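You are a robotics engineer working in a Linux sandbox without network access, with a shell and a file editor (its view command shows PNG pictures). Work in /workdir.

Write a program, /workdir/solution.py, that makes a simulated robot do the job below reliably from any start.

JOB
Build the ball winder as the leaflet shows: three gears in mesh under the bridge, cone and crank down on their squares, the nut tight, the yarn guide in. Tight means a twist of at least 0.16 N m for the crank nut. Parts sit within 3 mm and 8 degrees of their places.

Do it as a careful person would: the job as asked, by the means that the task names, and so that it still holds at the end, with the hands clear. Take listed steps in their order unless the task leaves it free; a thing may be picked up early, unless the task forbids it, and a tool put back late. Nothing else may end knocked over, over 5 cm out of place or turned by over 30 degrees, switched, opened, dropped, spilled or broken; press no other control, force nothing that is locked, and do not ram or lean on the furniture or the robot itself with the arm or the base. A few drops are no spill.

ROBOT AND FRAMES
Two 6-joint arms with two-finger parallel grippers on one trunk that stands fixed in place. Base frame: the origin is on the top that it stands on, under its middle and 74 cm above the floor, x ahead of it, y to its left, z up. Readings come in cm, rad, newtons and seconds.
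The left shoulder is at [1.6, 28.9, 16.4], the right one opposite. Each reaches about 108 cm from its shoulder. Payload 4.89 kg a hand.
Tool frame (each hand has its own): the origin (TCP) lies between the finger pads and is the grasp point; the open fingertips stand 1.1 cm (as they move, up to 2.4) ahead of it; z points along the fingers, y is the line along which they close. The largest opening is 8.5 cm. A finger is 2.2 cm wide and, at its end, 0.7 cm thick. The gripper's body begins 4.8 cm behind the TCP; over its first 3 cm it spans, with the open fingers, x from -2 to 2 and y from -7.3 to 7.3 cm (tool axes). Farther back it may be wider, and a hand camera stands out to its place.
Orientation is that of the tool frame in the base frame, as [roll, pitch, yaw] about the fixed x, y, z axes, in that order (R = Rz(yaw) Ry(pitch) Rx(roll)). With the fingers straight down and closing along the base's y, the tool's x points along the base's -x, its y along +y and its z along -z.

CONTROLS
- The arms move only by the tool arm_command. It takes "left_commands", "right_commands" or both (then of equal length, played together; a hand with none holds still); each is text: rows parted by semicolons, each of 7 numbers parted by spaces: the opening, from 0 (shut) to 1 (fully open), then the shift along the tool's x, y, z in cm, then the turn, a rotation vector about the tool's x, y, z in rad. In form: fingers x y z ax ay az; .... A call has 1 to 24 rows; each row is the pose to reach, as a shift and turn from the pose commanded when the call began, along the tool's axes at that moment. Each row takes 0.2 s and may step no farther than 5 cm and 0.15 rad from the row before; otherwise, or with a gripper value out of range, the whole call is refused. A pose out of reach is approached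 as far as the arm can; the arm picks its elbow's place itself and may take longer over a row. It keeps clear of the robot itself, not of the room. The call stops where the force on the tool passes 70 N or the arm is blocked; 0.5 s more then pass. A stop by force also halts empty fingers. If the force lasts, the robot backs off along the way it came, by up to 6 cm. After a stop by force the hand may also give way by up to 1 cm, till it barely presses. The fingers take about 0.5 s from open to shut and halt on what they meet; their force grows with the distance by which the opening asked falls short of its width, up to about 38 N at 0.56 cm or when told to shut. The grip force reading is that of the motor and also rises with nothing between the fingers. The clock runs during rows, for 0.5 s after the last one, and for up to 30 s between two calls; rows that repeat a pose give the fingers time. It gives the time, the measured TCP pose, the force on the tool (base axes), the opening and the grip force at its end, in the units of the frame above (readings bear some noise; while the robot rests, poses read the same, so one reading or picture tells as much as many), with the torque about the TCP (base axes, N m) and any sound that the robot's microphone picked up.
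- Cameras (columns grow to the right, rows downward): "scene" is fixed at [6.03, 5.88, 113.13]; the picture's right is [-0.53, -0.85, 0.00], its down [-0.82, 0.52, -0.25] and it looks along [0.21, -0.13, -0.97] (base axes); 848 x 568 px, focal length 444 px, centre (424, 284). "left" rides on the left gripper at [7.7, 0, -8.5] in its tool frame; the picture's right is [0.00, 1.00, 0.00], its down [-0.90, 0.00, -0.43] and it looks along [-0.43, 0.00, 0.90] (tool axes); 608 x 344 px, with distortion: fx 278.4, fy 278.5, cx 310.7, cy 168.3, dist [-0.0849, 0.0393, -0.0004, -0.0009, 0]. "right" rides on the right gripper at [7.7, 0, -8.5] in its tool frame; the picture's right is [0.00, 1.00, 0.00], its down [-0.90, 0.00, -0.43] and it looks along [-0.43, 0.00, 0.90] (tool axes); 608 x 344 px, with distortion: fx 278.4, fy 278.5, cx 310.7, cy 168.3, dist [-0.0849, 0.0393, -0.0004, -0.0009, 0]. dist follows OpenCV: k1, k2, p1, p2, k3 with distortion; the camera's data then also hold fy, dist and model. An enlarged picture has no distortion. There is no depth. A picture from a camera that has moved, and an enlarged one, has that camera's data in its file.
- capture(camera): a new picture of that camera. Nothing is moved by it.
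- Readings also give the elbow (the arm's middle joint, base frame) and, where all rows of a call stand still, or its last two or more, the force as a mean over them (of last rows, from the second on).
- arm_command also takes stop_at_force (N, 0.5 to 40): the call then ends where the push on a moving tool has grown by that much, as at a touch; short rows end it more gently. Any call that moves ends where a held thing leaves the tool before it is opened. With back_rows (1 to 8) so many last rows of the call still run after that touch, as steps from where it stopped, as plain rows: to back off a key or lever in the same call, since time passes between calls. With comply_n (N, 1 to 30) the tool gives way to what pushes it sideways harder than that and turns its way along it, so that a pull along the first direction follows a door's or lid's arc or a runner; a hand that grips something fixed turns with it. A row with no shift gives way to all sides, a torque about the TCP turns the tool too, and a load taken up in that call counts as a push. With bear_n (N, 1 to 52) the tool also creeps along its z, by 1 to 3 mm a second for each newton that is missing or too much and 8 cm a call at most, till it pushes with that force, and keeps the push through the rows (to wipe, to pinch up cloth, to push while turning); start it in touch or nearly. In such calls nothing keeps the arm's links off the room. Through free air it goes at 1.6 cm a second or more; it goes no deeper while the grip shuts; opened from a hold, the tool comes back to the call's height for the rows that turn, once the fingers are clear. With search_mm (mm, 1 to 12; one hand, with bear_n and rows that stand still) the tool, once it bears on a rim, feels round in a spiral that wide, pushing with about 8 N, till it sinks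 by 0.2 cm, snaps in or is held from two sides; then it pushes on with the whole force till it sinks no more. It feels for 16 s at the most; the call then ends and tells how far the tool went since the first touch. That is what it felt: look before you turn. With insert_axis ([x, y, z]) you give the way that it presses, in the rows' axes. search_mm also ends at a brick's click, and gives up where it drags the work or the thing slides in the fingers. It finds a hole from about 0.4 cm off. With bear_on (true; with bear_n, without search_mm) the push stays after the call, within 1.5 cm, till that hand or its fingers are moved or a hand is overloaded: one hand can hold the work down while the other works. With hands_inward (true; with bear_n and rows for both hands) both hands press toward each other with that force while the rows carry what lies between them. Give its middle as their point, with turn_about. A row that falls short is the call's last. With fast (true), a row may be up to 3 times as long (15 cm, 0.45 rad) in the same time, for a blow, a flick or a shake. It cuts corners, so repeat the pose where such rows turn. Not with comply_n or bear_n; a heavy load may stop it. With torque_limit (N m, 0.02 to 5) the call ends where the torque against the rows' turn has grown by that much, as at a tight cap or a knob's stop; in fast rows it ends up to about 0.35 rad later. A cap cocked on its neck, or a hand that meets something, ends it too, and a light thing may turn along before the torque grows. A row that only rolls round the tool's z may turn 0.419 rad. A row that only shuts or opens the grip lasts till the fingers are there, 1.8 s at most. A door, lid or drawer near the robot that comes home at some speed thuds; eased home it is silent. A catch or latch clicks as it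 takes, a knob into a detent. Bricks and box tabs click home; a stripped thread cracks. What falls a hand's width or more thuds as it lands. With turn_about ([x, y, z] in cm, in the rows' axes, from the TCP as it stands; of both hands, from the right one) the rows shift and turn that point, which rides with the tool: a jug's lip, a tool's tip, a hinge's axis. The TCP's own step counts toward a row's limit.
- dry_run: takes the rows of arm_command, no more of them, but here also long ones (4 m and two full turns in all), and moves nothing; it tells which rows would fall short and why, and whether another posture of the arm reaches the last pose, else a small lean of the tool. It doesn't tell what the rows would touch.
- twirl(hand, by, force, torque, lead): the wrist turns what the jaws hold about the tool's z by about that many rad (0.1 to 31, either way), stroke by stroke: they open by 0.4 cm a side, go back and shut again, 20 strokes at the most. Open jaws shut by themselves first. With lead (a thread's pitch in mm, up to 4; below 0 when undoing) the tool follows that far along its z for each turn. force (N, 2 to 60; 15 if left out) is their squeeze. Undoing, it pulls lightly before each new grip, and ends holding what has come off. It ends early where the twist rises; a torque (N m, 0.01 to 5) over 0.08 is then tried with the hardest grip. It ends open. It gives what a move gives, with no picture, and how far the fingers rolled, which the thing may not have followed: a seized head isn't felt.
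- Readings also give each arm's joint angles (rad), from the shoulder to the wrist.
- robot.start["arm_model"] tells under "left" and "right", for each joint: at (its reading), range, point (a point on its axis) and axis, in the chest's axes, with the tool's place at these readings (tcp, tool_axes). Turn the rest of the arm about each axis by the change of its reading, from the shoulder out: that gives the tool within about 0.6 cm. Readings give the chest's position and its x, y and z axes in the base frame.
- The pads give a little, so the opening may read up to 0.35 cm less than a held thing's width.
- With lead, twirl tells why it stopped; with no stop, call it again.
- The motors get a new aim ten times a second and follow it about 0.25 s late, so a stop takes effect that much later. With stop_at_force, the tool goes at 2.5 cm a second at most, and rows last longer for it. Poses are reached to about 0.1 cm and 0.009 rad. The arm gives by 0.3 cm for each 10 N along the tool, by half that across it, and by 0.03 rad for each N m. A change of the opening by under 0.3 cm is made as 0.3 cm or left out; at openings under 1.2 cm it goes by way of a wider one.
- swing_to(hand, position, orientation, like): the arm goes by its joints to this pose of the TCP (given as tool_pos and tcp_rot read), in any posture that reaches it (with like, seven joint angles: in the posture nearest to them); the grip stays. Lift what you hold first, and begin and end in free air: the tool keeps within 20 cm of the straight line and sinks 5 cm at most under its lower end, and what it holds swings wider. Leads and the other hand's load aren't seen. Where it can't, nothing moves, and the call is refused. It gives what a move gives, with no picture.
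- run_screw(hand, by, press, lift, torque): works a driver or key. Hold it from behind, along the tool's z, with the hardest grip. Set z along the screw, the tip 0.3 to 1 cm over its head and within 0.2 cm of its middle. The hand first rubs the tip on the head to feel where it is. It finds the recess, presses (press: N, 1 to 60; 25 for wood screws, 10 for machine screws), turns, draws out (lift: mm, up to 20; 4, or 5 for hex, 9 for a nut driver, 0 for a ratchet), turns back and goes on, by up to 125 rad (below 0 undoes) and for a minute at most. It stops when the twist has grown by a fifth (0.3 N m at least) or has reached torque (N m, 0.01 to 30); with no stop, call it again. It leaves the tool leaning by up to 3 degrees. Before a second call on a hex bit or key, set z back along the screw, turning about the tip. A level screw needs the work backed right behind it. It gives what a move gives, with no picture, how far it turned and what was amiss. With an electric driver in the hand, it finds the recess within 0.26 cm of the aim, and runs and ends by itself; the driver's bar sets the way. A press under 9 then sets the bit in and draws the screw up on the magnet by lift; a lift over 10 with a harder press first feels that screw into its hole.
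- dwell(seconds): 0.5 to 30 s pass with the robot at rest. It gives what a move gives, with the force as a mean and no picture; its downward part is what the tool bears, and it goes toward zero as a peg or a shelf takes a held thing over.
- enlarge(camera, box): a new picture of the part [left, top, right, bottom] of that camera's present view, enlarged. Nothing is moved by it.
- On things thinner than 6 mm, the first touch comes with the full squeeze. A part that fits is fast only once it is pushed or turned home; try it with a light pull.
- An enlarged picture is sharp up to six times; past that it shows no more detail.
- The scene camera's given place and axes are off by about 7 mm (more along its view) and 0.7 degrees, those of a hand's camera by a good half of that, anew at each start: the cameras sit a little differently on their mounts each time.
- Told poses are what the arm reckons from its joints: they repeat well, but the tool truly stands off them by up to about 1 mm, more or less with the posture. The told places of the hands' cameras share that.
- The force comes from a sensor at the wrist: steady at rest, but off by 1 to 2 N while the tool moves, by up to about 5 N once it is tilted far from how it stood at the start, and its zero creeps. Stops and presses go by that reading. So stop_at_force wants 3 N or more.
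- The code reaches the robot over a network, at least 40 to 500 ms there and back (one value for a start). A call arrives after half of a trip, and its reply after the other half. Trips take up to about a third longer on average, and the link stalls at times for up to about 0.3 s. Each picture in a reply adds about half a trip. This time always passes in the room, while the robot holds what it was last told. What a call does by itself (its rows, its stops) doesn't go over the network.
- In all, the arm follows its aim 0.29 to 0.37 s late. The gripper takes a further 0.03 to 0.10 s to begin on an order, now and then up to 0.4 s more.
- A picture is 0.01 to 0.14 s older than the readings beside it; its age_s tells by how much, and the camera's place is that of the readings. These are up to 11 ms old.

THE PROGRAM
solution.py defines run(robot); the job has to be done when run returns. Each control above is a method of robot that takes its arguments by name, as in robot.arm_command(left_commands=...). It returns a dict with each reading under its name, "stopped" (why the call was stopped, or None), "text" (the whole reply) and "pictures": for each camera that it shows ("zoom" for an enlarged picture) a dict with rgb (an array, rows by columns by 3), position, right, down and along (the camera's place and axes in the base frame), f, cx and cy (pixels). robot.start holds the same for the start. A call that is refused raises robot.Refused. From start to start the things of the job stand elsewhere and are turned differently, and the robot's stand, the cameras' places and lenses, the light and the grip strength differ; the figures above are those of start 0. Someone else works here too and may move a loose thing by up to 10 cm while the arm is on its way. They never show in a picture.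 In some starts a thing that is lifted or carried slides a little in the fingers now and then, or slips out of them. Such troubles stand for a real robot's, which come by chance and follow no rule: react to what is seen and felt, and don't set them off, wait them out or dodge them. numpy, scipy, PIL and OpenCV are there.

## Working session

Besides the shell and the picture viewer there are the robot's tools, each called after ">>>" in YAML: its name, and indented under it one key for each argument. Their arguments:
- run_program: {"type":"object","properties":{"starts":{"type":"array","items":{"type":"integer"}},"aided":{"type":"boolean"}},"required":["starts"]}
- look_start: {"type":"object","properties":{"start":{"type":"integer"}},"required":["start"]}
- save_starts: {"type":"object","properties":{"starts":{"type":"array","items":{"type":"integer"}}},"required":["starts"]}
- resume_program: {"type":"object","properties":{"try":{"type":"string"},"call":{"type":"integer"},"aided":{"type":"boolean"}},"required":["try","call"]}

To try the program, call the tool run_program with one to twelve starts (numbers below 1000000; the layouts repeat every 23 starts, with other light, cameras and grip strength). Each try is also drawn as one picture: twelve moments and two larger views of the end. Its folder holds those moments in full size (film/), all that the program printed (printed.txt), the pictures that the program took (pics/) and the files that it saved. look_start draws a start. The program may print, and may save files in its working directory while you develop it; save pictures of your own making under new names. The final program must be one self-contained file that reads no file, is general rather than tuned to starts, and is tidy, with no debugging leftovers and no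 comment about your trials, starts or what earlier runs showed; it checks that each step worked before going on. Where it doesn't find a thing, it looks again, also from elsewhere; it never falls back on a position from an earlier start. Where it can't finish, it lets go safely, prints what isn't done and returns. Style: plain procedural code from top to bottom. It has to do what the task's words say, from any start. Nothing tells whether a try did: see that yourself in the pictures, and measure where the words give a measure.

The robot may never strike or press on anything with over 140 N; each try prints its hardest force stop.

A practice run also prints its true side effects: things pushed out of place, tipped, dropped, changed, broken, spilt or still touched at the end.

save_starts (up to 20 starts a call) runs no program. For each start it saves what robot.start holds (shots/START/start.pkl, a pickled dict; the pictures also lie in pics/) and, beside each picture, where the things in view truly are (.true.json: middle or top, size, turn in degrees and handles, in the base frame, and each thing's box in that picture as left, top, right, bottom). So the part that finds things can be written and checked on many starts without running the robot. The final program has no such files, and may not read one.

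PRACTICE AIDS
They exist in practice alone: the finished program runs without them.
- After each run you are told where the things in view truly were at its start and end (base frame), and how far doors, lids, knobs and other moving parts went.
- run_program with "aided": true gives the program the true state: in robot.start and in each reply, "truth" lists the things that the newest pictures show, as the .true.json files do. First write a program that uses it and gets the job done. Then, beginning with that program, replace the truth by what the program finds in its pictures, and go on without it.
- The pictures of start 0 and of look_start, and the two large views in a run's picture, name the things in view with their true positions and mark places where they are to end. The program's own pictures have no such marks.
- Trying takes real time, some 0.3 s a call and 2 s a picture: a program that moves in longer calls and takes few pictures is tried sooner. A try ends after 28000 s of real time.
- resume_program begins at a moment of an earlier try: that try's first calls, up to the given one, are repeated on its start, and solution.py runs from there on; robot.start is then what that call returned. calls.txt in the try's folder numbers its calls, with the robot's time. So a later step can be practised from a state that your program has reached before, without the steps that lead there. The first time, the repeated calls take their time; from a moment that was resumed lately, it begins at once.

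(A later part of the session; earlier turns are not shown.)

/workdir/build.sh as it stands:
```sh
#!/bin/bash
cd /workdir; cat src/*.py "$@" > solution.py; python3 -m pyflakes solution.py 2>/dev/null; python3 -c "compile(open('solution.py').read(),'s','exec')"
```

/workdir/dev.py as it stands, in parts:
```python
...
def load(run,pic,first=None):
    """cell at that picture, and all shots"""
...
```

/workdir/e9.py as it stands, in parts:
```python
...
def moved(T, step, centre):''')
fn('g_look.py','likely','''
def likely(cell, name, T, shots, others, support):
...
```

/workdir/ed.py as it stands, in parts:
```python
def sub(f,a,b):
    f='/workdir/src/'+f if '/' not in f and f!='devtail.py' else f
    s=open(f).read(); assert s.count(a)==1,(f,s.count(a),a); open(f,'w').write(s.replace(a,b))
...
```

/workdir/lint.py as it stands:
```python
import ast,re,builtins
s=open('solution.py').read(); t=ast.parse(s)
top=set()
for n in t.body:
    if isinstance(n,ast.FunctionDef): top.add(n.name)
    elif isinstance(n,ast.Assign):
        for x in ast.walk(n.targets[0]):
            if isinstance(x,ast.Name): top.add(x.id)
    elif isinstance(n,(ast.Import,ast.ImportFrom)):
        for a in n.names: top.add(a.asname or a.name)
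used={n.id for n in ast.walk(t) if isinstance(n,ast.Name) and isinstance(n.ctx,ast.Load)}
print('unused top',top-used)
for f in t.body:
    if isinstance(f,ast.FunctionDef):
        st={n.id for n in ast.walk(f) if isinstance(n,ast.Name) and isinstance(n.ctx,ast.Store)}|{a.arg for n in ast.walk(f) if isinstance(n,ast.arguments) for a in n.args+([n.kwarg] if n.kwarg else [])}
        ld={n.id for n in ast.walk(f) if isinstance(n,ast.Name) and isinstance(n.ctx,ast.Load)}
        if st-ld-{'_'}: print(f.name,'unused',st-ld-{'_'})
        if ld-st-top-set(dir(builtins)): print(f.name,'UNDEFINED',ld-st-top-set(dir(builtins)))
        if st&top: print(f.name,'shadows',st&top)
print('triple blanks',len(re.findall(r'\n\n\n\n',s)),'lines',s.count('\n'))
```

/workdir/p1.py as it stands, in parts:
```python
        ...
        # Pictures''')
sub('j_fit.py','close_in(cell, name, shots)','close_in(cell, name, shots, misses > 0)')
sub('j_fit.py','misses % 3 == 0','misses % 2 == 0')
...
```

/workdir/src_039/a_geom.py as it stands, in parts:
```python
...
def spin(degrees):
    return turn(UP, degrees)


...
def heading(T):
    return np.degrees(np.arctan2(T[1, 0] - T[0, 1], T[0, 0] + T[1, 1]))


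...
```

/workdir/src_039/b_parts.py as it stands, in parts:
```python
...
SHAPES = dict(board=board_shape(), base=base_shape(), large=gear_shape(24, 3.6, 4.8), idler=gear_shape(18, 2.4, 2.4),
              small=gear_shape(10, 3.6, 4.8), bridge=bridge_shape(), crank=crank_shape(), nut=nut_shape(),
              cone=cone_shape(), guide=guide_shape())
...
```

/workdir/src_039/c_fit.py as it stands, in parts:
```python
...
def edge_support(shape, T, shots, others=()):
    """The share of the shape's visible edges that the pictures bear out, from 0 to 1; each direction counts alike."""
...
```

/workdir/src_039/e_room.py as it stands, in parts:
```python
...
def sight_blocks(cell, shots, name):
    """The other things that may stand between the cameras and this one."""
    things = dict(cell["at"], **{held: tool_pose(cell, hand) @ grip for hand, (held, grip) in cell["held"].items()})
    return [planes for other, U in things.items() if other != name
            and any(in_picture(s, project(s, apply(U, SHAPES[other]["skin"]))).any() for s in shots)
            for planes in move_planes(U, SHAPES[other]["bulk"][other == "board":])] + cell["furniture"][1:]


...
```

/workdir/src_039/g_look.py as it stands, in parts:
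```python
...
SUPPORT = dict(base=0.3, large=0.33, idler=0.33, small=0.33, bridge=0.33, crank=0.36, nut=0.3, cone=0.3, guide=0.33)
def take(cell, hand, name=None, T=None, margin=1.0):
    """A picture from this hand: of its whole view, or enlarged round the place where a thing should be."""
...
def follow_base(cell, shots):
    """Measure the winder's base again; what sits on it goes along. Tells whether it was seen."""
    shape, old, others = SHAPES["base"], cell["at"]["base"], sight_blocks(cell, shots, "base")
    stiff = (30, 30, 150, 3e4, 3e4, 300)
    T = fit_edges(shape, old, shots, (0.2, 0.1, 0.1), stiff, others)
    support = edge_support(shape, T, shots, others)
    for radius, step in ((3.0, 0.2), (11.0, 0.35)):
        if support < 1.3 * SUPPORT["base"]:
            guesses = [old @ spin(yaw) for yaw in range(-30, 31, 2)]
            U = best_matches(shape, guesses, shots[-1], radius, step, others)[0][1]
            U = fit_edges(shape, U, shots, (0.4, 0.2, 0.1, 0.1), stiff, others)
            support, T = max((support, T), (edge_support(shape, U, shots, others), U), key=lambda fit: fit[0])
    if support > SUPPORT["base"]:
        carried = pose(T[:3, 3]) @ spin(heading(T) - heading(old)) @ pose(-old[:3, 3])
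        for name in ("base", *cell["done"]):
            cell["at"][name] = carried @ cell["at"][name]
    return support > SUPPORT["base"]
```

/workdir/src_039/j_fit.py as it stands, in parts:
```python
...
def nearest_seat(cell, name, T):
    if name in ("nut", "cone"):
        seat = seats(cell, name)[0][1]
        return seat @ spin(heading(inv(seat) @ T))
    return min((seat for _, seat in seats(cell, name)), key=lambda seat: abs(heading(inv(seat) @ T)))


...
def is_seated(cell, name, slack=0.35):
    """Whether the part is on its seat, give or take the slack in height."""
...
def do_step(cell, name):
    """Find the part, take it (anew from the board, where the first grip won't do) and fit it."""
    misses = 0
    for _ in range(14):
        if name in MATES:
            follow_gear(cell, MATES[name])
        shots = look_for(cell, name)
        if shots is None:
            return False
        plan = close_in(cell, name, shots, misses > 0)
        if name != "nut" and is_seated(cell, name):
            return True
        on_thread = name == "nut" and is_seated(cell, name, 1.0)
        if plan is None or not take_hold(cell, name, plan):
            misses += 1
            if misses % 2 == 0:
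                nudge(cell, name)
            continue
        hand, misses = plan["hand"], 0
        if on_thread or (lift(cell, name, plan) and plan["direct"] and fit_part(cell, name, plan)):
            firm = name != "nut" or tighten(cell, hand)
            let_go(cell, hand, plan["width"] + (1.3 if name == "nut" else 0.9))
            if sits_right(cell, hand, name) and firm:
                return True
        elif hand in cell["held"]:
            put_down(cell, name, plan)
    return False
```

```bash
cd /workdir && cat > p2.py <<'EOF'
from ed import *
sub('g_look.py','''    for radius, step in ((3.0, 0.2), (11.0, 0.35)):
        if support < 1.3 * SUPPORT["base"]:
            guesses = [old @ spin(yaw) for yaw in range(-30, 31, 2)]
''','''    for enough, radius, step, turned in ((2.3, 1.2, 0.12, 6), (1.3, 3.0, 0.2, 30), (1.3, 11.0, 0.35, 30)):
        if support < enough * SUPPORT["base"]:
            guesses = [old @ spin(yaw) for yaw in range(-turned, turned + 1, 2)]
''')
sub('j_fit.py','''        if name != "nut" and is_seated(cell, name):
''','''        if plan and np.hypot(*(nearest_seat(cell, name, cell["at"][name]) - cell["at"][name])[:2, 3]) < 1.5:
            follow_base(cell, [take(cell, plan["hand"])])
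        if name != "nut" and is_seated(cell, name):
''')
EOF
python3 p2.py; cat > t46.py <<'EOF'
from dev import *
cell,shots,L,PP=load('runs/039_start113',95)
cell['at']=dict(cell['at'])
print(cell['at']['base'][:3,3],heading(cell['at']['base']))
t=time.time(); print(follow_base(cell,[shots[95]]),cell['at']['base'][:3,3],heading(cell['at']['base']),edge_support(SHAPES['base'],cell['at']['base'],[shots[95]],sight_blocks(cell,[shots[95]],'base')),time.time()-t)
print(nearest_seat(cell,'nut',cell['at']['nut'])[:3,3])
EOF
python3 t46.py; cat runs/03[79]_start*/notes.txt | grep "= follow_base" | sed -E 's/.*sup ([0-9.]+).*/\1/' | sort -n | awk '{a[NR]=$1} END{print NR, a[1],a[2],a[3],a[4],a[5],a[int(NR*0.05)],a[int(NR*0.1)],a[int(NR*0.25)],a[int(NR*0.5)]}'
```

```text
[22.735  2.054 -0.009] -0.1891377718144345
True [22.648  1.73  -0.007] -0.020292355946267587 0.9377265605360539 0.43070197105407715
[22.651  7.95   8.043]
247 0.50 0.52 0.55 0.59 0.59 0.63 0.67 0.73 0.79
```

```bash
cd /workdir && ./build.sh && python3 lint.py && awk 'length>120' solution.py | wc -l && rm -rf src_040 && cp -r src src_040 && tail -25 solution.py && md5sum solution.py
```

```text
unused top {'run'}
run UNDEFINED {'refusal'}
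triple blanks 0 lines 1736
0
    board = fit_edges(SHAPES["board"], cell["at"]["board"], wide, (0.8, 0.4), FLAT, cell["furniture"][1:])
    cell["at"].update(board=board, guide=board @ shift(*STAND, 1.3) @ spin(90), bridge=board @ shift(*RESTS, 1.7))
    for name in ("large", "idler", "small", "cone", "nut", "crank"):
        for _, T in sightings(cell, name, wide)[:1]:
            cell["at"][name] = T
    return True


def run(robot):
    cell = new_cell(robot)
    try:
        for name in STEPS if find_things(cell) else ():
            if not do_step(cell, name):
                break
            cell["done"].append(name)
    except robot.Refused as refusal:
        print("A call was refused:", refusal)
        for hand in HANDS:
            if hand in cell["held"]:
                lose(cell, hand)
            let_go(cell, hand, WIDEST)
    for hand in HANDS:
        park(cell, hand)
    missing = [name for name in STEPS if name not in cell["done"]]
    print("Not done: " + ", ".join(missing) if missing else "The winder is built.")
5f3c8f31ef44e6ea87280e97bb4f54ee  solution.py
```

>>> run_program:
  starts: [116,117,118,119,120,121,122,123,124,125,126,127]

```text
start 116: the program ran to its end; ended at 733 s after 339 calls; force stops 0; side effects: none; picture: runs/040_start116/film.png
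truly, at the start (base frame, cm): large gear middle [23.3, 23.1, 3.3], turned -158.0 degrees; idler gear middle [34.2, 34.5, 2.1], turned -52.0 degrees; small gear middle [40.3, 3.4, 3.3], turned -161.0 degrees; gear bridge middle [34.2, -3.0, 2.2], turned -90.0 degrees; winding cone middle [33.6, -21.2, 4.9], turned -78.0 degrees; winder crank middle [11.8, -7.8, 2.2], turned 62.0 degrees; yarn guide middle [28.7, -34.0, 6.5], turned -90.0 degrees; crank nut middle [23.7, -32.0, 1.9], turned 77.0 degrees; ball winder leaflet middle [58.5, -3.0, 13.3], turned -90.0 degrees; winder project board middle [30.7, -3.0, 1.4], turned -90.0 degrees; winder base middle [22.7, -3.0, 4.7], turned -90.0 degrees
truly, at the end (base frame, cm): large gear middle [22.6, 3.2, 4.7], turned -180.0 degrees; idler gear middle [22.6, -3.2, 3.5], turned -99.0 degrees; gear bridge middle [22.6, -1.1, 5.4], turned -90.0 degrees; winding cone middle [22.7, -7.5, 9.9], turned -111.0 degrees; winder crank middle [20.2, 3.1, 8.0], turned 180.0 degrees; yarn guide middle [22.7, -14.2, 7.7], turned 0.0 degrees; crank nut middle [22.6, 3.2, 8.1], turned 79.0 degrees
The winder is built.

start 117: the program ran to its end; ended at 738 s after 342 calls; force stops 0; side effects: none; picture: runs/040_start117/film.png
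truly, at the start (base frame, cm): large gear middle [12.1, 27.9, 2.9], turned -152.0 degrees; idler gear middle [31.2, 30.1, 2.1], turned -28.0 degrees; small gear middle [42.9, 3.3, 3.3], turned 25.0 degrees; gear bridge middle [34.2, 2.0, 2.2], turned -90.0 degrees; winding cone middle [31.5, -20.0, 4.9], turned -54.0 degrees; winder crank middle [12.5, -23.6, 2.8], turned -135.0 degrees; yarn guide middle [28.7, -29.0, 6.5], turned -90.0 degrees; crank nut middle [13.0, -17.0, 1.0], turned -61.0 degrees; ball winder leaflet middle [58.2, 1.2, 13.3], turned -89.0 degrees; winder project board middle [30.7, 2.0, 1.4], turned -90.0 degrees
truly, at the end (base frame, cm): large gear middle [22.7, 8.2, 4.7], turned -90.0 degrees; idler gear middle [22.7, 1.8, 3.5], turned -100.0 degrees; small gear middle [22.7, -2.4, 4.7], turned 55.0 degrees; gear bridge middle [22.7, 3.9, 5.4], turned -90.0 degrees; winding cone middle [22.7, -2.5, 9.9], turned -36.0 degrees; winder crank middle [20.3, 8.1, 8.0], turned -180.0 degrees; yarn guide middle [22.7, -9.2, 7.7], turned 0.0 degrees; crank nut middle [22.6, 8.2, 8.1], turned -34.0 degrees
The winder is built.

start 118: the program ran to its end; ended at 685 s after 358 calls; force stops 0; side effects: none; picture: runs/040_start118/film.png
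truly, at the start (base frame, cm): large gear middle [17.7, 26.8, 3.3], turned -124.0 degrees; idler gear middle [31.8, 31.6, 2.1], turned 6.0 degrees; small gear middle [42.6, 0.6, 3.3], turned 25.0 degrees; gear bridge middle [34.2, 2.0, 2.2], turned -90.0 degrees; winding cone middle [32.7, -19.3, 4.9], turned 70.0 degrees; winder crank middle [13.0, 11.4, 2.6], turned -89.0 degrees; yarn guide middle [28.7, -29.0, 6.5], turned -90.0 degrees; crank nut middle [21.3, -35.0, 1.9], turned 88.0 degrees; ball winder leaflet middle [58.2, 3.9, 13.3], turned -91.0 degrees; winder project board middle [30.7, 2.0, 1.4], turned -90.0 degrees
truly, at the end (base frame, cm): large gear middle [22.6, 8.2, 4.7], turned -91.0 degrees; idler gear middle [22.6, 1.8, 3.5], turned -79.0 degrees; small gear middle [22.6, -2.4, 4.7], turned -19.0 degrees; gear bridge middle [22.6, 3.9, 5.4], turned -89.0 degrees; winding cone middle [22.7, -2.4, 9.9], turned 70.0 degrees; winder crank middle [20.2, 8.2, 8.0], turned 178.0 degrees; yarn guide middle [22.7, -9.2, 7.7], turned 0.0 degrees; crank nut middle [22.5, 8.2, 8.1], turned -55.0 degrees
The winder is built.

start 119: the program ran to its end; ended at 768 s after 408 calls; force stops 1, the hardest at 78 N; side effects: none; picture: runs/040_start119/film.png
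truly, at the start (base frame, cm): large gear middle [20.9, 28.1, 3.3], turned -79.0 degrees; idler gear middle [32.8, 31.6, 2.1], turned -150.0 degrees; small gear middle [37.2, 21.2, 3.3], turned -61.0 degrees; gear bridge middle [34.2, 2.0, 2.2], turned -90.0 degrees; winding cone middle [36.8, -17.3, 4.9], turned -114.0 degrees; winder crank middle [11.3, -26.8, 2.7], turned 34.0 degrees; yarn guide middle [28.7, -29.0, 6.5], turned -90.0 degrees; crank nut middle [20.5, -35.9, 1.9], turned -138.0 degrees; ball winder leaflet middle [58.5, 2.0, 13.3], turned -90.0 degrees
truly, at the end (base frame, cm): large gear middle [24.5, 9.3, 4.7], turned -86.0 degrees; idler gear middle [25.0, 3.0, 3.5], turned 164.0 degrees; small gear middle [25.3, -1.2, 4.7], turned -122.0 degrees; gear bridge middle [24.8, 4.9, 5.4], turned -86.0 degrees; winding cone middle [25.3, -1.2, 9.9], turned -124.0 degrees; winder crank middle [22.1, 9.1, 8.0], turned -176.0 degrees; yarn guide middle [25.7, -8.0, 7.7], turned 5.0 degrees; crank nut middle [24.5, 9.3, 8.1], turned -52.0 degrees
The winder is built.

start 120: the program ran to its end; ended at 764 s after 389 calls; force stops 0; side effects: none; picture: runs/040_start120/film.png
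truly, at the start (base frame, cm): large gear middle [20.1, 37.1, 3.3], turned 142.0 degrees; idler gear middle [32.3, 38.7, 2.1], turned -126.0 degrees; small gear middle [33.6, 17.4, 3.3], turned -118.0 degrees; gear bridge middle [34.2, 2.0, 2.2], turned -90.0 degrees; winding cone middle [37.8, -15.8, 4.9], turned -95.0 degrees; winder crank middle [10.7, -24.3, 2.2], turned 32.0 degrees; yarn guide middle [28.7, -29.0, 6.5], turned -90.0 degrees; crank nut middle [24.9, -28.7, 1.9], turned -117.0 degrees; ball winder leaflet middle [58.1, 0.6, 13.3], turned -89.0 degrees
truly, at the end (base frame, cm): large gear middle [22.6, 8.2, 4.7], turned 90.0 degrees; idler gear middle [22.6, 1.8, 3.5], turned -179.0 degrees; gear bridge middle [22.6, 3.8, 5.4], turned -90.0 degrees; winding cone middle [22.7, -2.5, 9.9], turned -77.0 degrees; winder crank middle [20.2, 8.1, 8.0], turned -180.0 degrees; yarn guide middle [22.7, -9.2, 7.7], turned -180.0 degrees; crank nut middle [22.6, 8.1, 8.1], turned 55.0 degrees
The winder is built.

start 121: the program ran to its end; ended at 624 s after 321 calls; force stops 0; side effects: none; picture: runs/040_start121/film.png
truly, at the start (base frame, cm): large gear middle [17.5, 24.8, 3.3], turned -15.0 degrees; idler gear middle [31.8, 26.4, 2.1], turned 46.0 degrees; small gear middle [40.1, 19.5, 3.3], turned -78.0 degrees; gear bridge middle [34.2, 2.0, 2.2], turned -90.0 degrees; winding cone middle [34.2, -19.9, 4.9], turned 60.0 degrees; winder crank middle [11.7, -17.2, 2.7], turned 145.0 degrees; yarn guide middle [28.7, -29.0, 6.5], turned -90.0 degrees; crank nut middle [18.6, -40.2, 1.3], turned -50.0 degrees; ball winder leaflet middle [58.5, 2.0, 13.3], turned -90.0 degrees; winder project board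 middle [30.7, 2.0, 1.4], turned -90.0 degrees
truly, at the end (base frame, cm): large gear middle [22.7, 8.2, 4.7], turned 0.0 degrees; idler gear middle [22.7, 1.8, 3.5], turned -20.0 degrees; small gear middle [22.7, -2.4, 4.7], turned -128.0 degrees; gear bridge middle [22.7, 3.8, 5.4], turned -90.0 degrees; winding cone middle [22.7, -2.4, 9.9], turned 51.0 degrees; winder crank middle [20.3, 8.2, 8.0], turned -180.0 degrees; yarn guide middle [22.7, -9.2, 7.7], turned 0.0 degrees; crank nut middle [22.7, 8.2, 8.1], turned -33.0 degrees
The winder is built.

start 122: the program ran to its end; ended at 710 s after 364 calls; force stops 0; side effects: none; picture: runs/040_start122/film.png
truly, at the start (base frame, cm): large gear middle [21.9, 17.6, 3.3], turned -96.0 degrees; idler gear middle [34.7, 34.3, 2.1], turned -95.0 degrees; small gear middle [44.5, 15.9, 3.3], turned 3.0 degrees; gear bridge middle [39.2, -3.0, 2.2], turned -90.0 degrees; winding cone middle [37.0, -25.0, 4.9], turned -13.0 degrees; winder crank middle [27.2, -39.5, 3.1], turned 12.0 degrees; yarn guide middle [33.7, -34.0, 6.5], turned -90.0 degrees; crank nut middle [17.9, -36.9, 1.0], turned 144.0 degrees; ball winder leaflet middle [63.2, -7.6, 13.3], turned -90.0 degrees; winder project board middle [35.7, -3.0, 1.4], turned -90.0 degrees; winder base middle [27.7, -3.0, 4.7], turned -90.0 degrees
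truly, at the end (base frame, cm): large gear middle [27.6, 3.2, 4.7], turned -90.0 degrees; idler gear middle [27.6, -3.2, 3.5], turned -180.0 degrees; small gear middle [27.7, -7.4, 4.7], turned -54.0 degrees; gear bridge middle [27.7, -1.2, 5.4], turned -90.0 degrees; winding cone middle [27.7, -7.4, 9.9], turned -54.0 degrees; winder crank middle [25.2, 3.2, 8.0], turned -180.0 degrees; yarn guide middle [27.7, -14.2, 7.7], turned 0.0 degrees; crank nut middle [27.6, 3.2, 8.1], turned -169.0 degrees
The winder is built.

start 123: the program ran to its end; ended at 807 s after 361 calls; force stops 0; side effects: none; picture: runs/040_start123/film.png
truly, at the start (base frame, cm): large gear middle [29.8, 29.0, 3.3], turned -148.0 degrees; idler gear middle [43.8, 25.5, 2.1], turned 45.0 degrees; small gear middle [48.8, 2.2, 3.3], turned 123.0 degrees; gear bridge middle [39.2, -2.9, 2.2], turned -90.0 degrees; winding cone middle [42.2, -23.0, 4.9], turned 177.0 degrees; winder crank middle [30.1, -42.6, 3.1], turned -55.0 degrees; yarn guide middle [33.7, -34.0, 6.5], turned -90.0 degrees; crank nut middle [10.0, -5.6, 1.0], turned 66.0 degrees; ball winder leaflet middle [63.5, -3.0, 13.3], turned -90.0 degrees
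truly, at the end (base frame, cm): gear bridge middle [27.7, -1.2, 5.4], turned -90.0 degrees; winding cone middle [27.8, -7.4, 9.9], turned -179.0 degrees; winder crank middle [25.3, 3.1, 8.0], turned -180.0 degrees; yarn guide middle [27.7, -14.2, 7.7], turned 0.0 degrees
The winder is built.

start 124: the program ran to its end; ended at 715 s after 366 calls; force stops 0; side effects: none; picture: runs/040_start124/film.png
truly, at the start (base frame, cm): large gear middle [22.2, 34.4, 3.3], turned -3.0 degrees; idler gear middle [31.1, 34.8, 2.1], turned 3.0 degrees; small gear middle [41.0, 13.5, 3.3], turned -144.0 degrees; gear bridge middle [34.2, 2.0, 2.2], turned -90.0 degrees; winding cone middle [37.9, -18.8, 4.9], turned 110.0 degrees; winder crank middle [25.2, -18.0, 3.1], turned 21.0 degrees; yarn guide middle [28.7, -29.0, 6.5], turned -90.0 degrees; crank nut middle [15.3, -30.1, 1.9], turned 1.0 degrees; ball winder leaflet middle [58.5, 2.0, 13.3], turned -90.0 degrees; winder project board middle [30.7, 2.0, 1.4], turned -90.0 degrees; winder base middle [22.7, 2.0, 4.7], turned -90.0 degrees
truly, at the end (base frame, cm): large gear middle [22.6, 8.1, 4.7], turned 0.0 degrees; idler gear middle [22.6, 1.8, 3.5], turned -39.0 degrees; small gear middle [22.6, -2.5, 4.7], turned 162.0 degrees; gear bridge middle [22.6, 3.8, 5.4], turned -90.0 degrees; winding cone middle [22.6, -2.5, 9.9], turned 69.0 degrees; winder crank middle [20.2, 8.1, 8.0], turned 180.0 degrees; yarn guide middle [22.7, -9.3, 7.7], turned -180.0 degrees; crank nut middle [22.6, 8.1, 8.1], turned -101.0 degrees
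The winder is built.

start 125: the program ran to its end; ended at 599 s after 328 calls; force stops 0; side effects: none; picture: runs/040_start125/film.png
truly, at the start (base frame, cm): large gear middle [13.0, 8.4, 2.4], turned 25.0 degrees; idler gear middle [37.4, 31.7, 2.1], turned 123.0 degrees; small gear middle [44.8, -0.8, 3.3], turned -156.0 degrees; gear bridge middle [39.2, -2.9, 2.2], turned -90.0 degrees; winding cone middle [33.7, -24.0, 4.9], turned -90.0 degrees; winder crank middle [22.9, -31.5, 3.1], turned -149.0 degrees; yarn guide middle [33.7, -34.0, 6.5], turned -90.0 degrees; crank nut middle [16.9, -18.9, 1.4], turned -95.0 degrees; ball winder leaflet middle [63.3, 1.9, 13.3], turned -91.0 degrees; winder project board middle [35.7, -3.0, 1.4], turned -90.0 degrees; red jumper middle [18.3, -69.9, 2.8], its own corners (two of the hem, then the upper outer ends) [[19.2, -60.6, 0.5], [23.6, -81.1, 0.2], [17.3, -72.0, 0.1], [16.1, -70.7, 0.1]], the middle of its top edge [25.5, -72.3, 0.2], 15% lying open; winder base middle [27.7, -3.0, 4.7], turned -90.0 degrees
truly, at the end (base frame, cm): large gear middle [27.5, 3.2, 4.7], turned 90.0 degrees; idler gear middle [27.6, -3.2, 3.5], turned 41.0 degrees; small gear middle [27.6, -7.5, 4.7], turned -126.0 degrees; gear bridge middle [27.6, -1.2, 5.4], turned -89.0 degrees; winding cone middle [27.6, -7.5, 9.9], turned -124.0 degrees; winder crank middle [25.1, 3.1, 8.0], turned -180.0 degrees; yarn guide middle [27.7, -14.2, 7.7], turned 1.0 degrees; crank nut middle [27.5, 3.2, 8.1], turned -34.0 degrees
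The winder is built.

start 126: the program ran to its end; ended at 889 s after 405 calls; force stops 0; side effects: none; picture: runs/040_start126/film.png
truly, at the start (base frame, cm): large gear middle [17.2, 18.6, 3.0], turned 1.0 degrees; idler gear middle [36.4, 28.4, 2.1], turned -61.0 degrees; small gear middle [44.3, 14.1, 3.3], turned -21.0 degrees; gear bridge middle [39.2, -2.9, 2.2], turned -90.0 degrees; winding cone middle [45.3, -24.1, 4.9], turned -173.0 degrees; yarn guide middle [33.7, -34.0, 6.5], turned -90.0 degrees; crank nut middle [13.1, -1.2, 1.0], turned 77.0 degrees; ball winder leaflet middle [63.5, -3.0, 13.3], turned -90.0 degrees; winder project board middle [35.7, -3.0, 1.4], turned -90.0 degrees; winder base middle [27.7, -3.0, 4.7], turned -90.0 degrees
truly, at the end (base frame, cm): large gear middle [27.6, 3.2, 4.7], turned 1.0 degrees; idler gear middle [27.6, -3.2, 3.5], turned -99.0 degrees; small gear middle [27.7, -7.4, 4.7], turned -54.0 degrees; gear bridge middle [27.6, -1.1, 5.4], turned -89.0 degrees; winding cone middle [27.6, -7.4, 9.9], turned -146.0 degrees; winder crank middle [25.2, 3.1, 8.0], turned -180.0 degrees; yarn guide middle [27.7, -14.2, 7.7], turned 0.0 degrees; crank nut middle [27.6, 3.2, 8.1], turned -78.0 degrees
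The winder is built.

start 127: the program ran to its end; ended at 813 s after 352 calls; force stops 0; side effects: none; picture: runs/040_start127/film.png
truly, at the start (base frame, cm): large gear middle [21.1, 37.8, 3.3], turned -163.0 degrees; small gear middle [35.9, 23.9, 3.3], turned 47.0 degrees; gear bridge middle [34.2, 2.0, 2.2], turned -90.0 degrees; winding cone middle [40.5, -16.9, 4.9], turned -99.0 degrees; winder crank middle [22.7, -41.0, 2.5], turned -175.0 degrees; yarn guide middle [28.7, -29.0, 6.5], turned -90.0 degrees; crank nut middle [24.2, -31.3, 1.9], turned -45.0 degrees; ball winder leaflet middle [58.5, 2.0, 13.3], turned -90.0 degrees; winder project board middle [30.7, 2.0, 1.4], turned -90.0 degrees; winder base middle [22.7, 2.0, 4.7], turned -90.0 degrees
truly, at the end (base frame, cm): gear bridge middle [22.6, 3.8, 5.4], turned -90.0 degrees; winding cone middle [22.7, -2.5, 9.9], turned -108.0 degrees; yarn guide middle [22.7, -9.2, 7.7], turned 0.0 degrees
The winder is built.
```

```bash
cd /workdir && ls runs/040_start119 runs/040_start119/film | head -40; grep -n -i -E "stop|force" runs/040_start119/calls.txt | cut -c1-220 | head -60; sed -n 1,5p runs/040_start119/calls.txt | cut -c1-200
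```

```text
runs/040_start119:
calls.txt
film
film.png
pics
printed.txt
solution.py

runs/040_start119/film:
00_0s.png
01_24s.png
02_63s.png
03_91s.png
04_116s.png
05_146s.png
06_196s.png
07_246s.png
08_309s.png
09_384s.png
10_633s.png
11_768s.png
1 0.9 s arm_command
2 2.0 s arm_command
3 2.1 s dry_run
4 3.9 s arm_command
5 4.0 s dry_run
```

View /workdir/runs/040_start119/film.png

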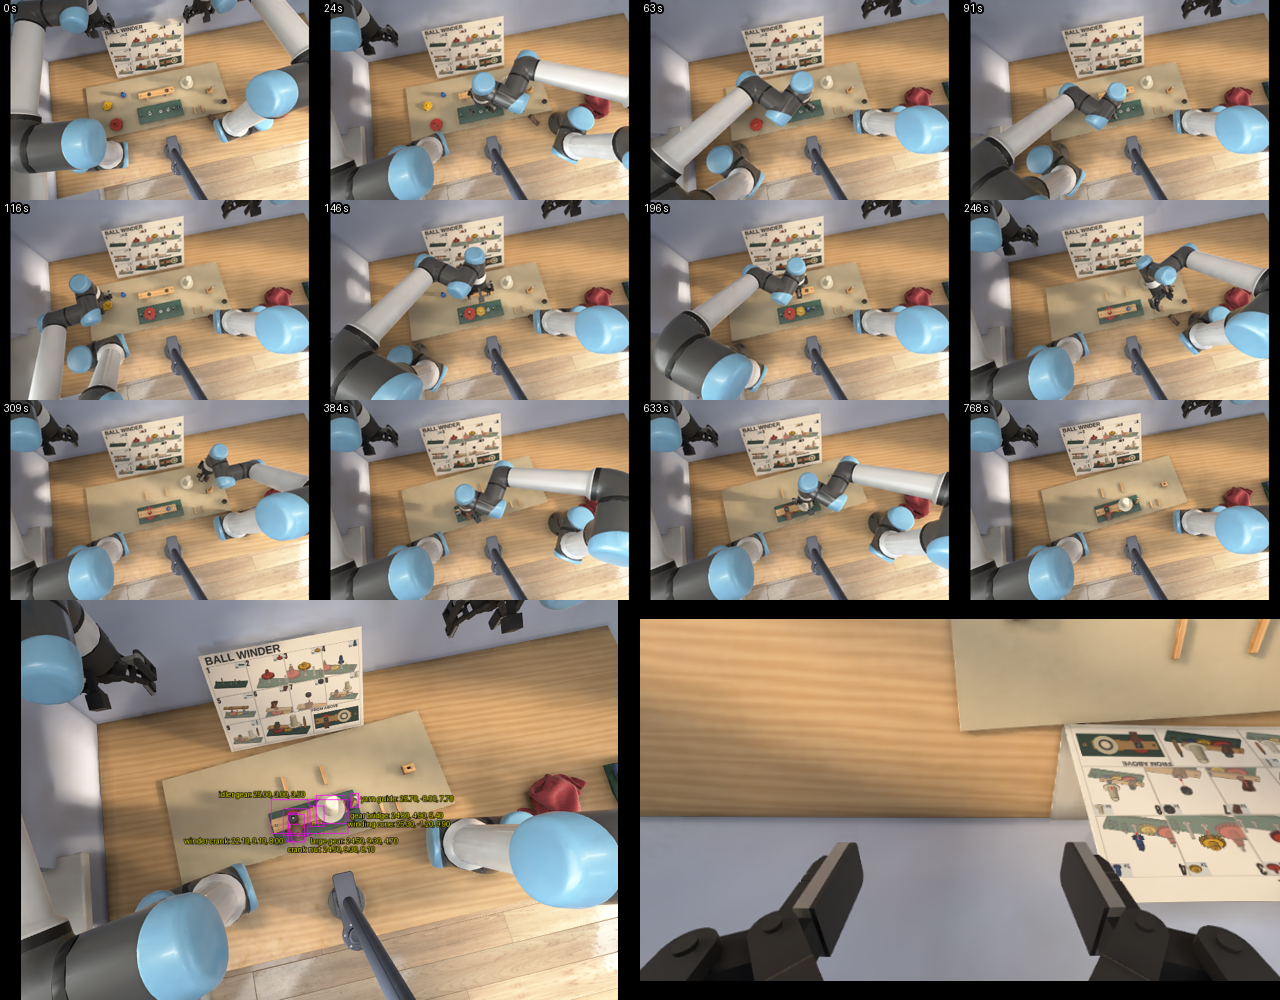

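```bash
cd /workdir && sed -n 195,300p runs/040_start119/calls.txt | tr '\n' ';' | sed 's/arm_command/AC/g; s/ s / /g'; echo; ls runs/040_start119/pics | grep png | tr '\n' ' '; cat mont.py
```

```text
195 288.1 dry_run;196 291.0 AC;197 292.1 dwell;198 292.2 enlarge;199 292.4 enlarge;200 293.2 dry_run;201 296.1 AC;202 296.3 dry_run;203 298.6 AC;204 299.7 dwell;205 299.8 enlarge;206 301.1 dry_run;207 303.2 AC;208 304.4 dwell;209 304.5 enlarge;210 306.1 AC;211 309.0 AC;212 310.7 AC;213 312.2 AC;214 312.6 dry_run;215 318.1 AC;216 319.2 AC;217 320.3 dwell;218 320.4 enlarge;219 320.7 enlarge;220 322.1 AC;221 327.2 AC;222 328.7 AC;223 330.4 AC;224 331.4 AC;225 332.5 dwell;226 332.6 enlarge;227 332.8 enlarge;228 333.6 dry_run;229 337.3 AC;230 338.4 dwell;231 338.5 enlarge;232 341.4 dry_run;233 343.7 AC;234 344.8 dwell;235 345.0 enlarge;236 346.6 AC;237 349.3 AC;238 350.8 AC;239 352.4 AC;240 353.4 dwell;241 353.6 enlarge;242 354.1 dry_run;243 356.6 AC;244 356.7 dry_run;245 358.8 AC;246 360.7 AC;247 361.8 AC;248 363.5 AC;249 363.8 dry_run;250 365.3 AC;251 366.4 dwell;252 366.5 enlarge;253 367.6 dry_run;254 370.1 AC;255 371.2 dwell;256 371.4 enlarge;257 373.0 AC;258 375.7 AC;259 377.0 AC;260 378.5 AC;261 378.9 dry_run;262 384.4 AC;263 385.3 AC;264 386.4 dwell;265 386.5 enlarge;266 387.2 enlarge;267 387.4 dry_run;268 388.3 AC;269 389.4 dwell;270 389.5 enlarge;271 389.8 enlarge;272 391.2 AC;273 393.1 AC;274 398.8 AC;275 399.9 AC;276 404.4 AC;277 464.8 twirl;278 465.9 dwell;279 466.1 enlarge;280 525.2 twirl;281 526.3 dwell;282 526.4 enlarge;283 527.6 AC;284 529.1 AC;285 530.6 AC;286 532.1 AC;287 533.6 AC;288 535.1 AC;289 536.2 AC;290 537.8 AC;291 569.9 twirl;292 571.0 dwell;293 571.1 enlarge;294 572.4 AC;295 573.9 AC;296 575.4 AC;297 576.9 AC;298 578.5 AC;299 580.0 AC;300 581.5 AC;
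000_left.png 000_right.png 000_scene.png 009_zoom.png 013_zoom.png 020_zoom.png 025_zoom.png 030_zoom.png 034_zoom.png 039_zoom.png 047_zoom.png 051_zoom.png 056_zoom.png 061_zoom.png 066_zoom.png 076_zoom.png 077_zoom.png 088_zoom.png 089_zoom.png 093_zoom.png 094_zoom.png 099_zoom.png 104_zoom.png 114_zoom.png 115_zoom.png 123_zoom.png 124_zoom.png 129_zoom.png 130_zoom.png 134_zoom.png 139_zoom.png 148_zoom.png 149_zoom.png 159_zoom.png 160_zoom.png 164_zoom.png 169_zoom.png 178_zoom.png 179_zoom.png 188_zoom.png 189_zoom.png 193_zoom.png 194_zoom.png 201_zoom.png 206_zoom.png 211_zoom.png 217_zoom.png 231_zoom.png 232_zoom.png 238_zoom.png 242_zoom.png 252_zoom.png 253_zoom.png 261_zoom.png 262_zoom.png 266_zoom.png 271_zoom.png 277_zoom.png 289_zoom.png 293_zoom.png 303_zoom.png 304_zoom.png 308_zoom.png 309_zoom.png 318_zoom.png 322_zoom.png 334_zoom.png 347_zoom.png 348_zoom.png 352_zoom.png 356_zoom.png 361_zoom.png 369_zoom.png 370_zoom.png 382_zoom.png 383_zoom.png 387_zoom.png 391_zoom.png 395_zoom.png 400_zoom.png 404_zoom.png 408_zoom.png 414_zoom.png 423_zoom.png 428_zoom.png 432_zoom.png 440_zoom.png 441_zoom.png 451_zoom.png 452_zoom.png import sys,glob
from PIL import Image, ImageDraw
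def mont(files,out,cols=3,rot=False,scale=1.0):
    ims=[Image.open(f).convert('RGB') if isinstance(f,str) else Image.fromarray(f) for f in files]
    w=int(max(i.width for i in ims)*scale); h=int(max(i.height for i in ims)*scale)
    W=Image.new('RGB',(w*cols,h*((len(ims)+cols-1)//cols)))
    for i,(f,im) in enumerate(zip(files,ims)):
        if rot: im=im.rotate(180)
        if scale!=1: im=im.resize((int(im.width*scale),int(im.height*scale)),Image.LANCZOS)
        ImageDraw.Draw(im).text((3,3),f.split('/')[-1][:-4] if isinstance(f,str) else str(i),fill='magenta',font_size=14)
        W.paste(im,(w*(i%cols),h*(i//cols)))
    W.save(out)
if __name__=='__main__':
    a=sys.argv[1:]; rot='-r' in a; a=[x for x in a if x!='-r']
    mont(a[3:],a[0],int(a[1]),rot,float(a[2]))
```

```bash
cd /workdir && python3 mont.py v/a.png 2 0.9 runs/040_start119/film/06_196s.png runs/040_start119/film/07_246s.png runs/040_start119/film/08_309s.png runs/040_start119/film/09_384s.png; sed -n 140,195p runs/040_start119/calls.txt | tr '\n' ';' | sed 's/arm_command/AC/g; s/ s / /g'
```

```text
140 192.7 dry_run;141 196.4 AC;142 197.5 dwell;143 197.6 enlarge;144 199.3 AC;145 202.2 AC;146 203.8 AC;147 205.3 AC;148 205.5 dry_run;149 208.2 AC;150 209.3 dwell;151 209.4 enlarge;152 209.7 enlarge;153 211.1 AC;154 214.8 AC;155 218.5 AC;156 220.0 AC;157 221.8 AC;158 223.2 AC;159 224.3 dwell;160 224.5 enlarge;161 224.8 enlarge;162 225.1 dry_run;163 226.5 AC;164 227.6 dwell;165 227.7 enlarge;166 227.9 enlarge;167 228.9 dry_run;168 232.4 AC;169 232.7 dry_run;170 235.8 AC;171 236.9 dwell;172 237.0 enlarge;173 244.3 dry_run;174 246.1 AC;175 247.2 dwell;176 247.3 enlarge;177 256.3 dry_run;178 258.8 AC;179 259.9 dwell;180 260.0 enlarge;181 261.1 AC;182 264.0 AC;183 265.5 AC;184 267.0 AC;185 268.1 dwell;186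 268.2 enlarge;187 269.5 dry_run;188 275.0 AC;189 278.1 AC;190 281.2 AC;191 282.3 AC;192 284.1 AC;193 284.4 dry_run;194 287.9 AC;195 288.1 dry_run;
```

View /workdir/v/a.png

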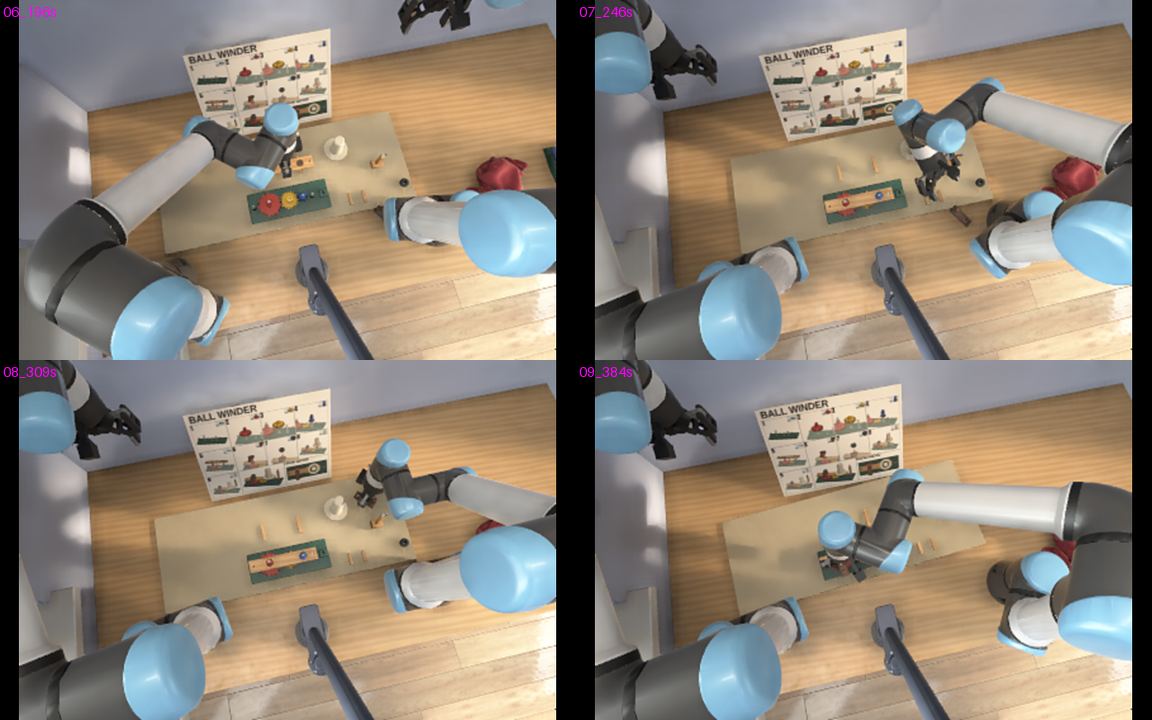

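```bash
cd /workdir && ./build.sh devtail.py && python3 mont.py v/a.png 3 0.66 runs/040_start119/pics/{266,271,277,289,293,303}_zoom.png
```

```text
(no output)
```

View /workdir/v/a.png

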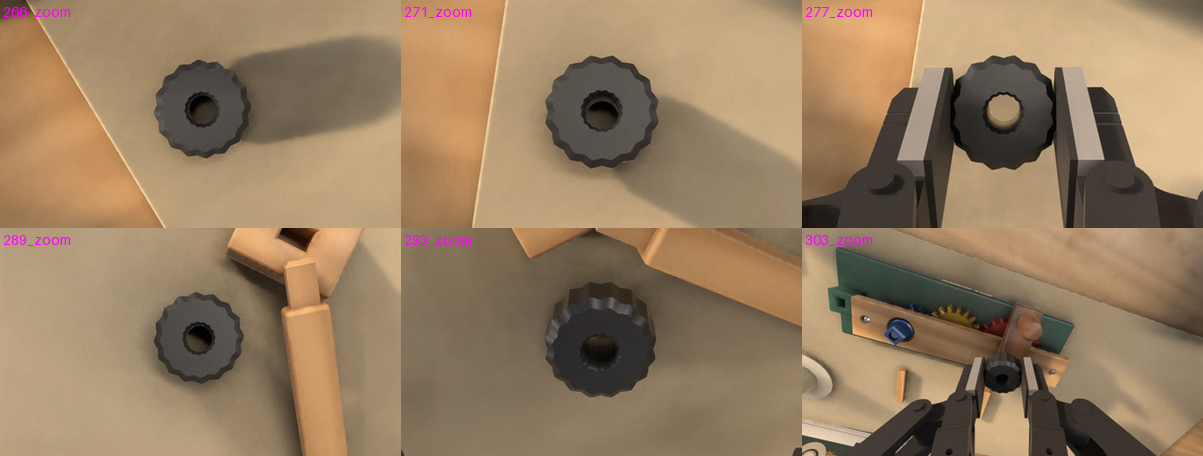

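>>> run_program:
  starts: [119]
  aided: true

```text
start 119: the program ran to its end; ended at 748 s after 402 calls; force stops 1, the hardest at 77 N; side effects: none; picture: runs/041_start119/film.png
truly, at the start (base frame, cm): large gear middle [20.9, 28.1, 3.3], turned -79.0 degrees; idler gear middle [32.8, 31.6, 2.1], turned -150.0 degrees; small gear middle [37.2, 21.2, 3.3], turned -61.0 degrees; gear bridge middle [34.2, 2.0, 2.2], turned -90.0 degrees; winding cone middle [36.8, -17.3, 4.9], turned -114.0 degrees; winder crank middle [11.3, -26.8, 2.7], turned 34.0 degrees; yarn guide middle [28.7, -29.0, 6.5], turned -90.0 degrees; crank nut middle [20.5, -35.9, 1.9], turned -138.0 degrees; ball winder leaflet middle [58.5, 2.0, 13.3], turned -90.0 degrees
truly, at the end (base frame, cm): large gear middle [24.5, 9.4, 4.7], turned -86.0 degrees; idler gear middle [25.0, 3.0, 3.5], turned 165.0 degrees; small gear middle [25.3, -1.2, 4.7], turned -122.0 degrees; gear bridge middle [24.9, 5.0, 5.4], turned -86.0 degrees; winding cone middle [25.3, -1.2, 9.9], turned -124.0 degrees; winder crank middle [22.1, 9.2, 8.0], turned -176.0 degrees; yarn guide middle [25.8, -8.0, 7.7], turned 8.0 degrees; crank nut middle [24.5, 9.4, 8.1], turned -30.0 degrees
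The winder is built.
cpu 102 s, pictures 86
```

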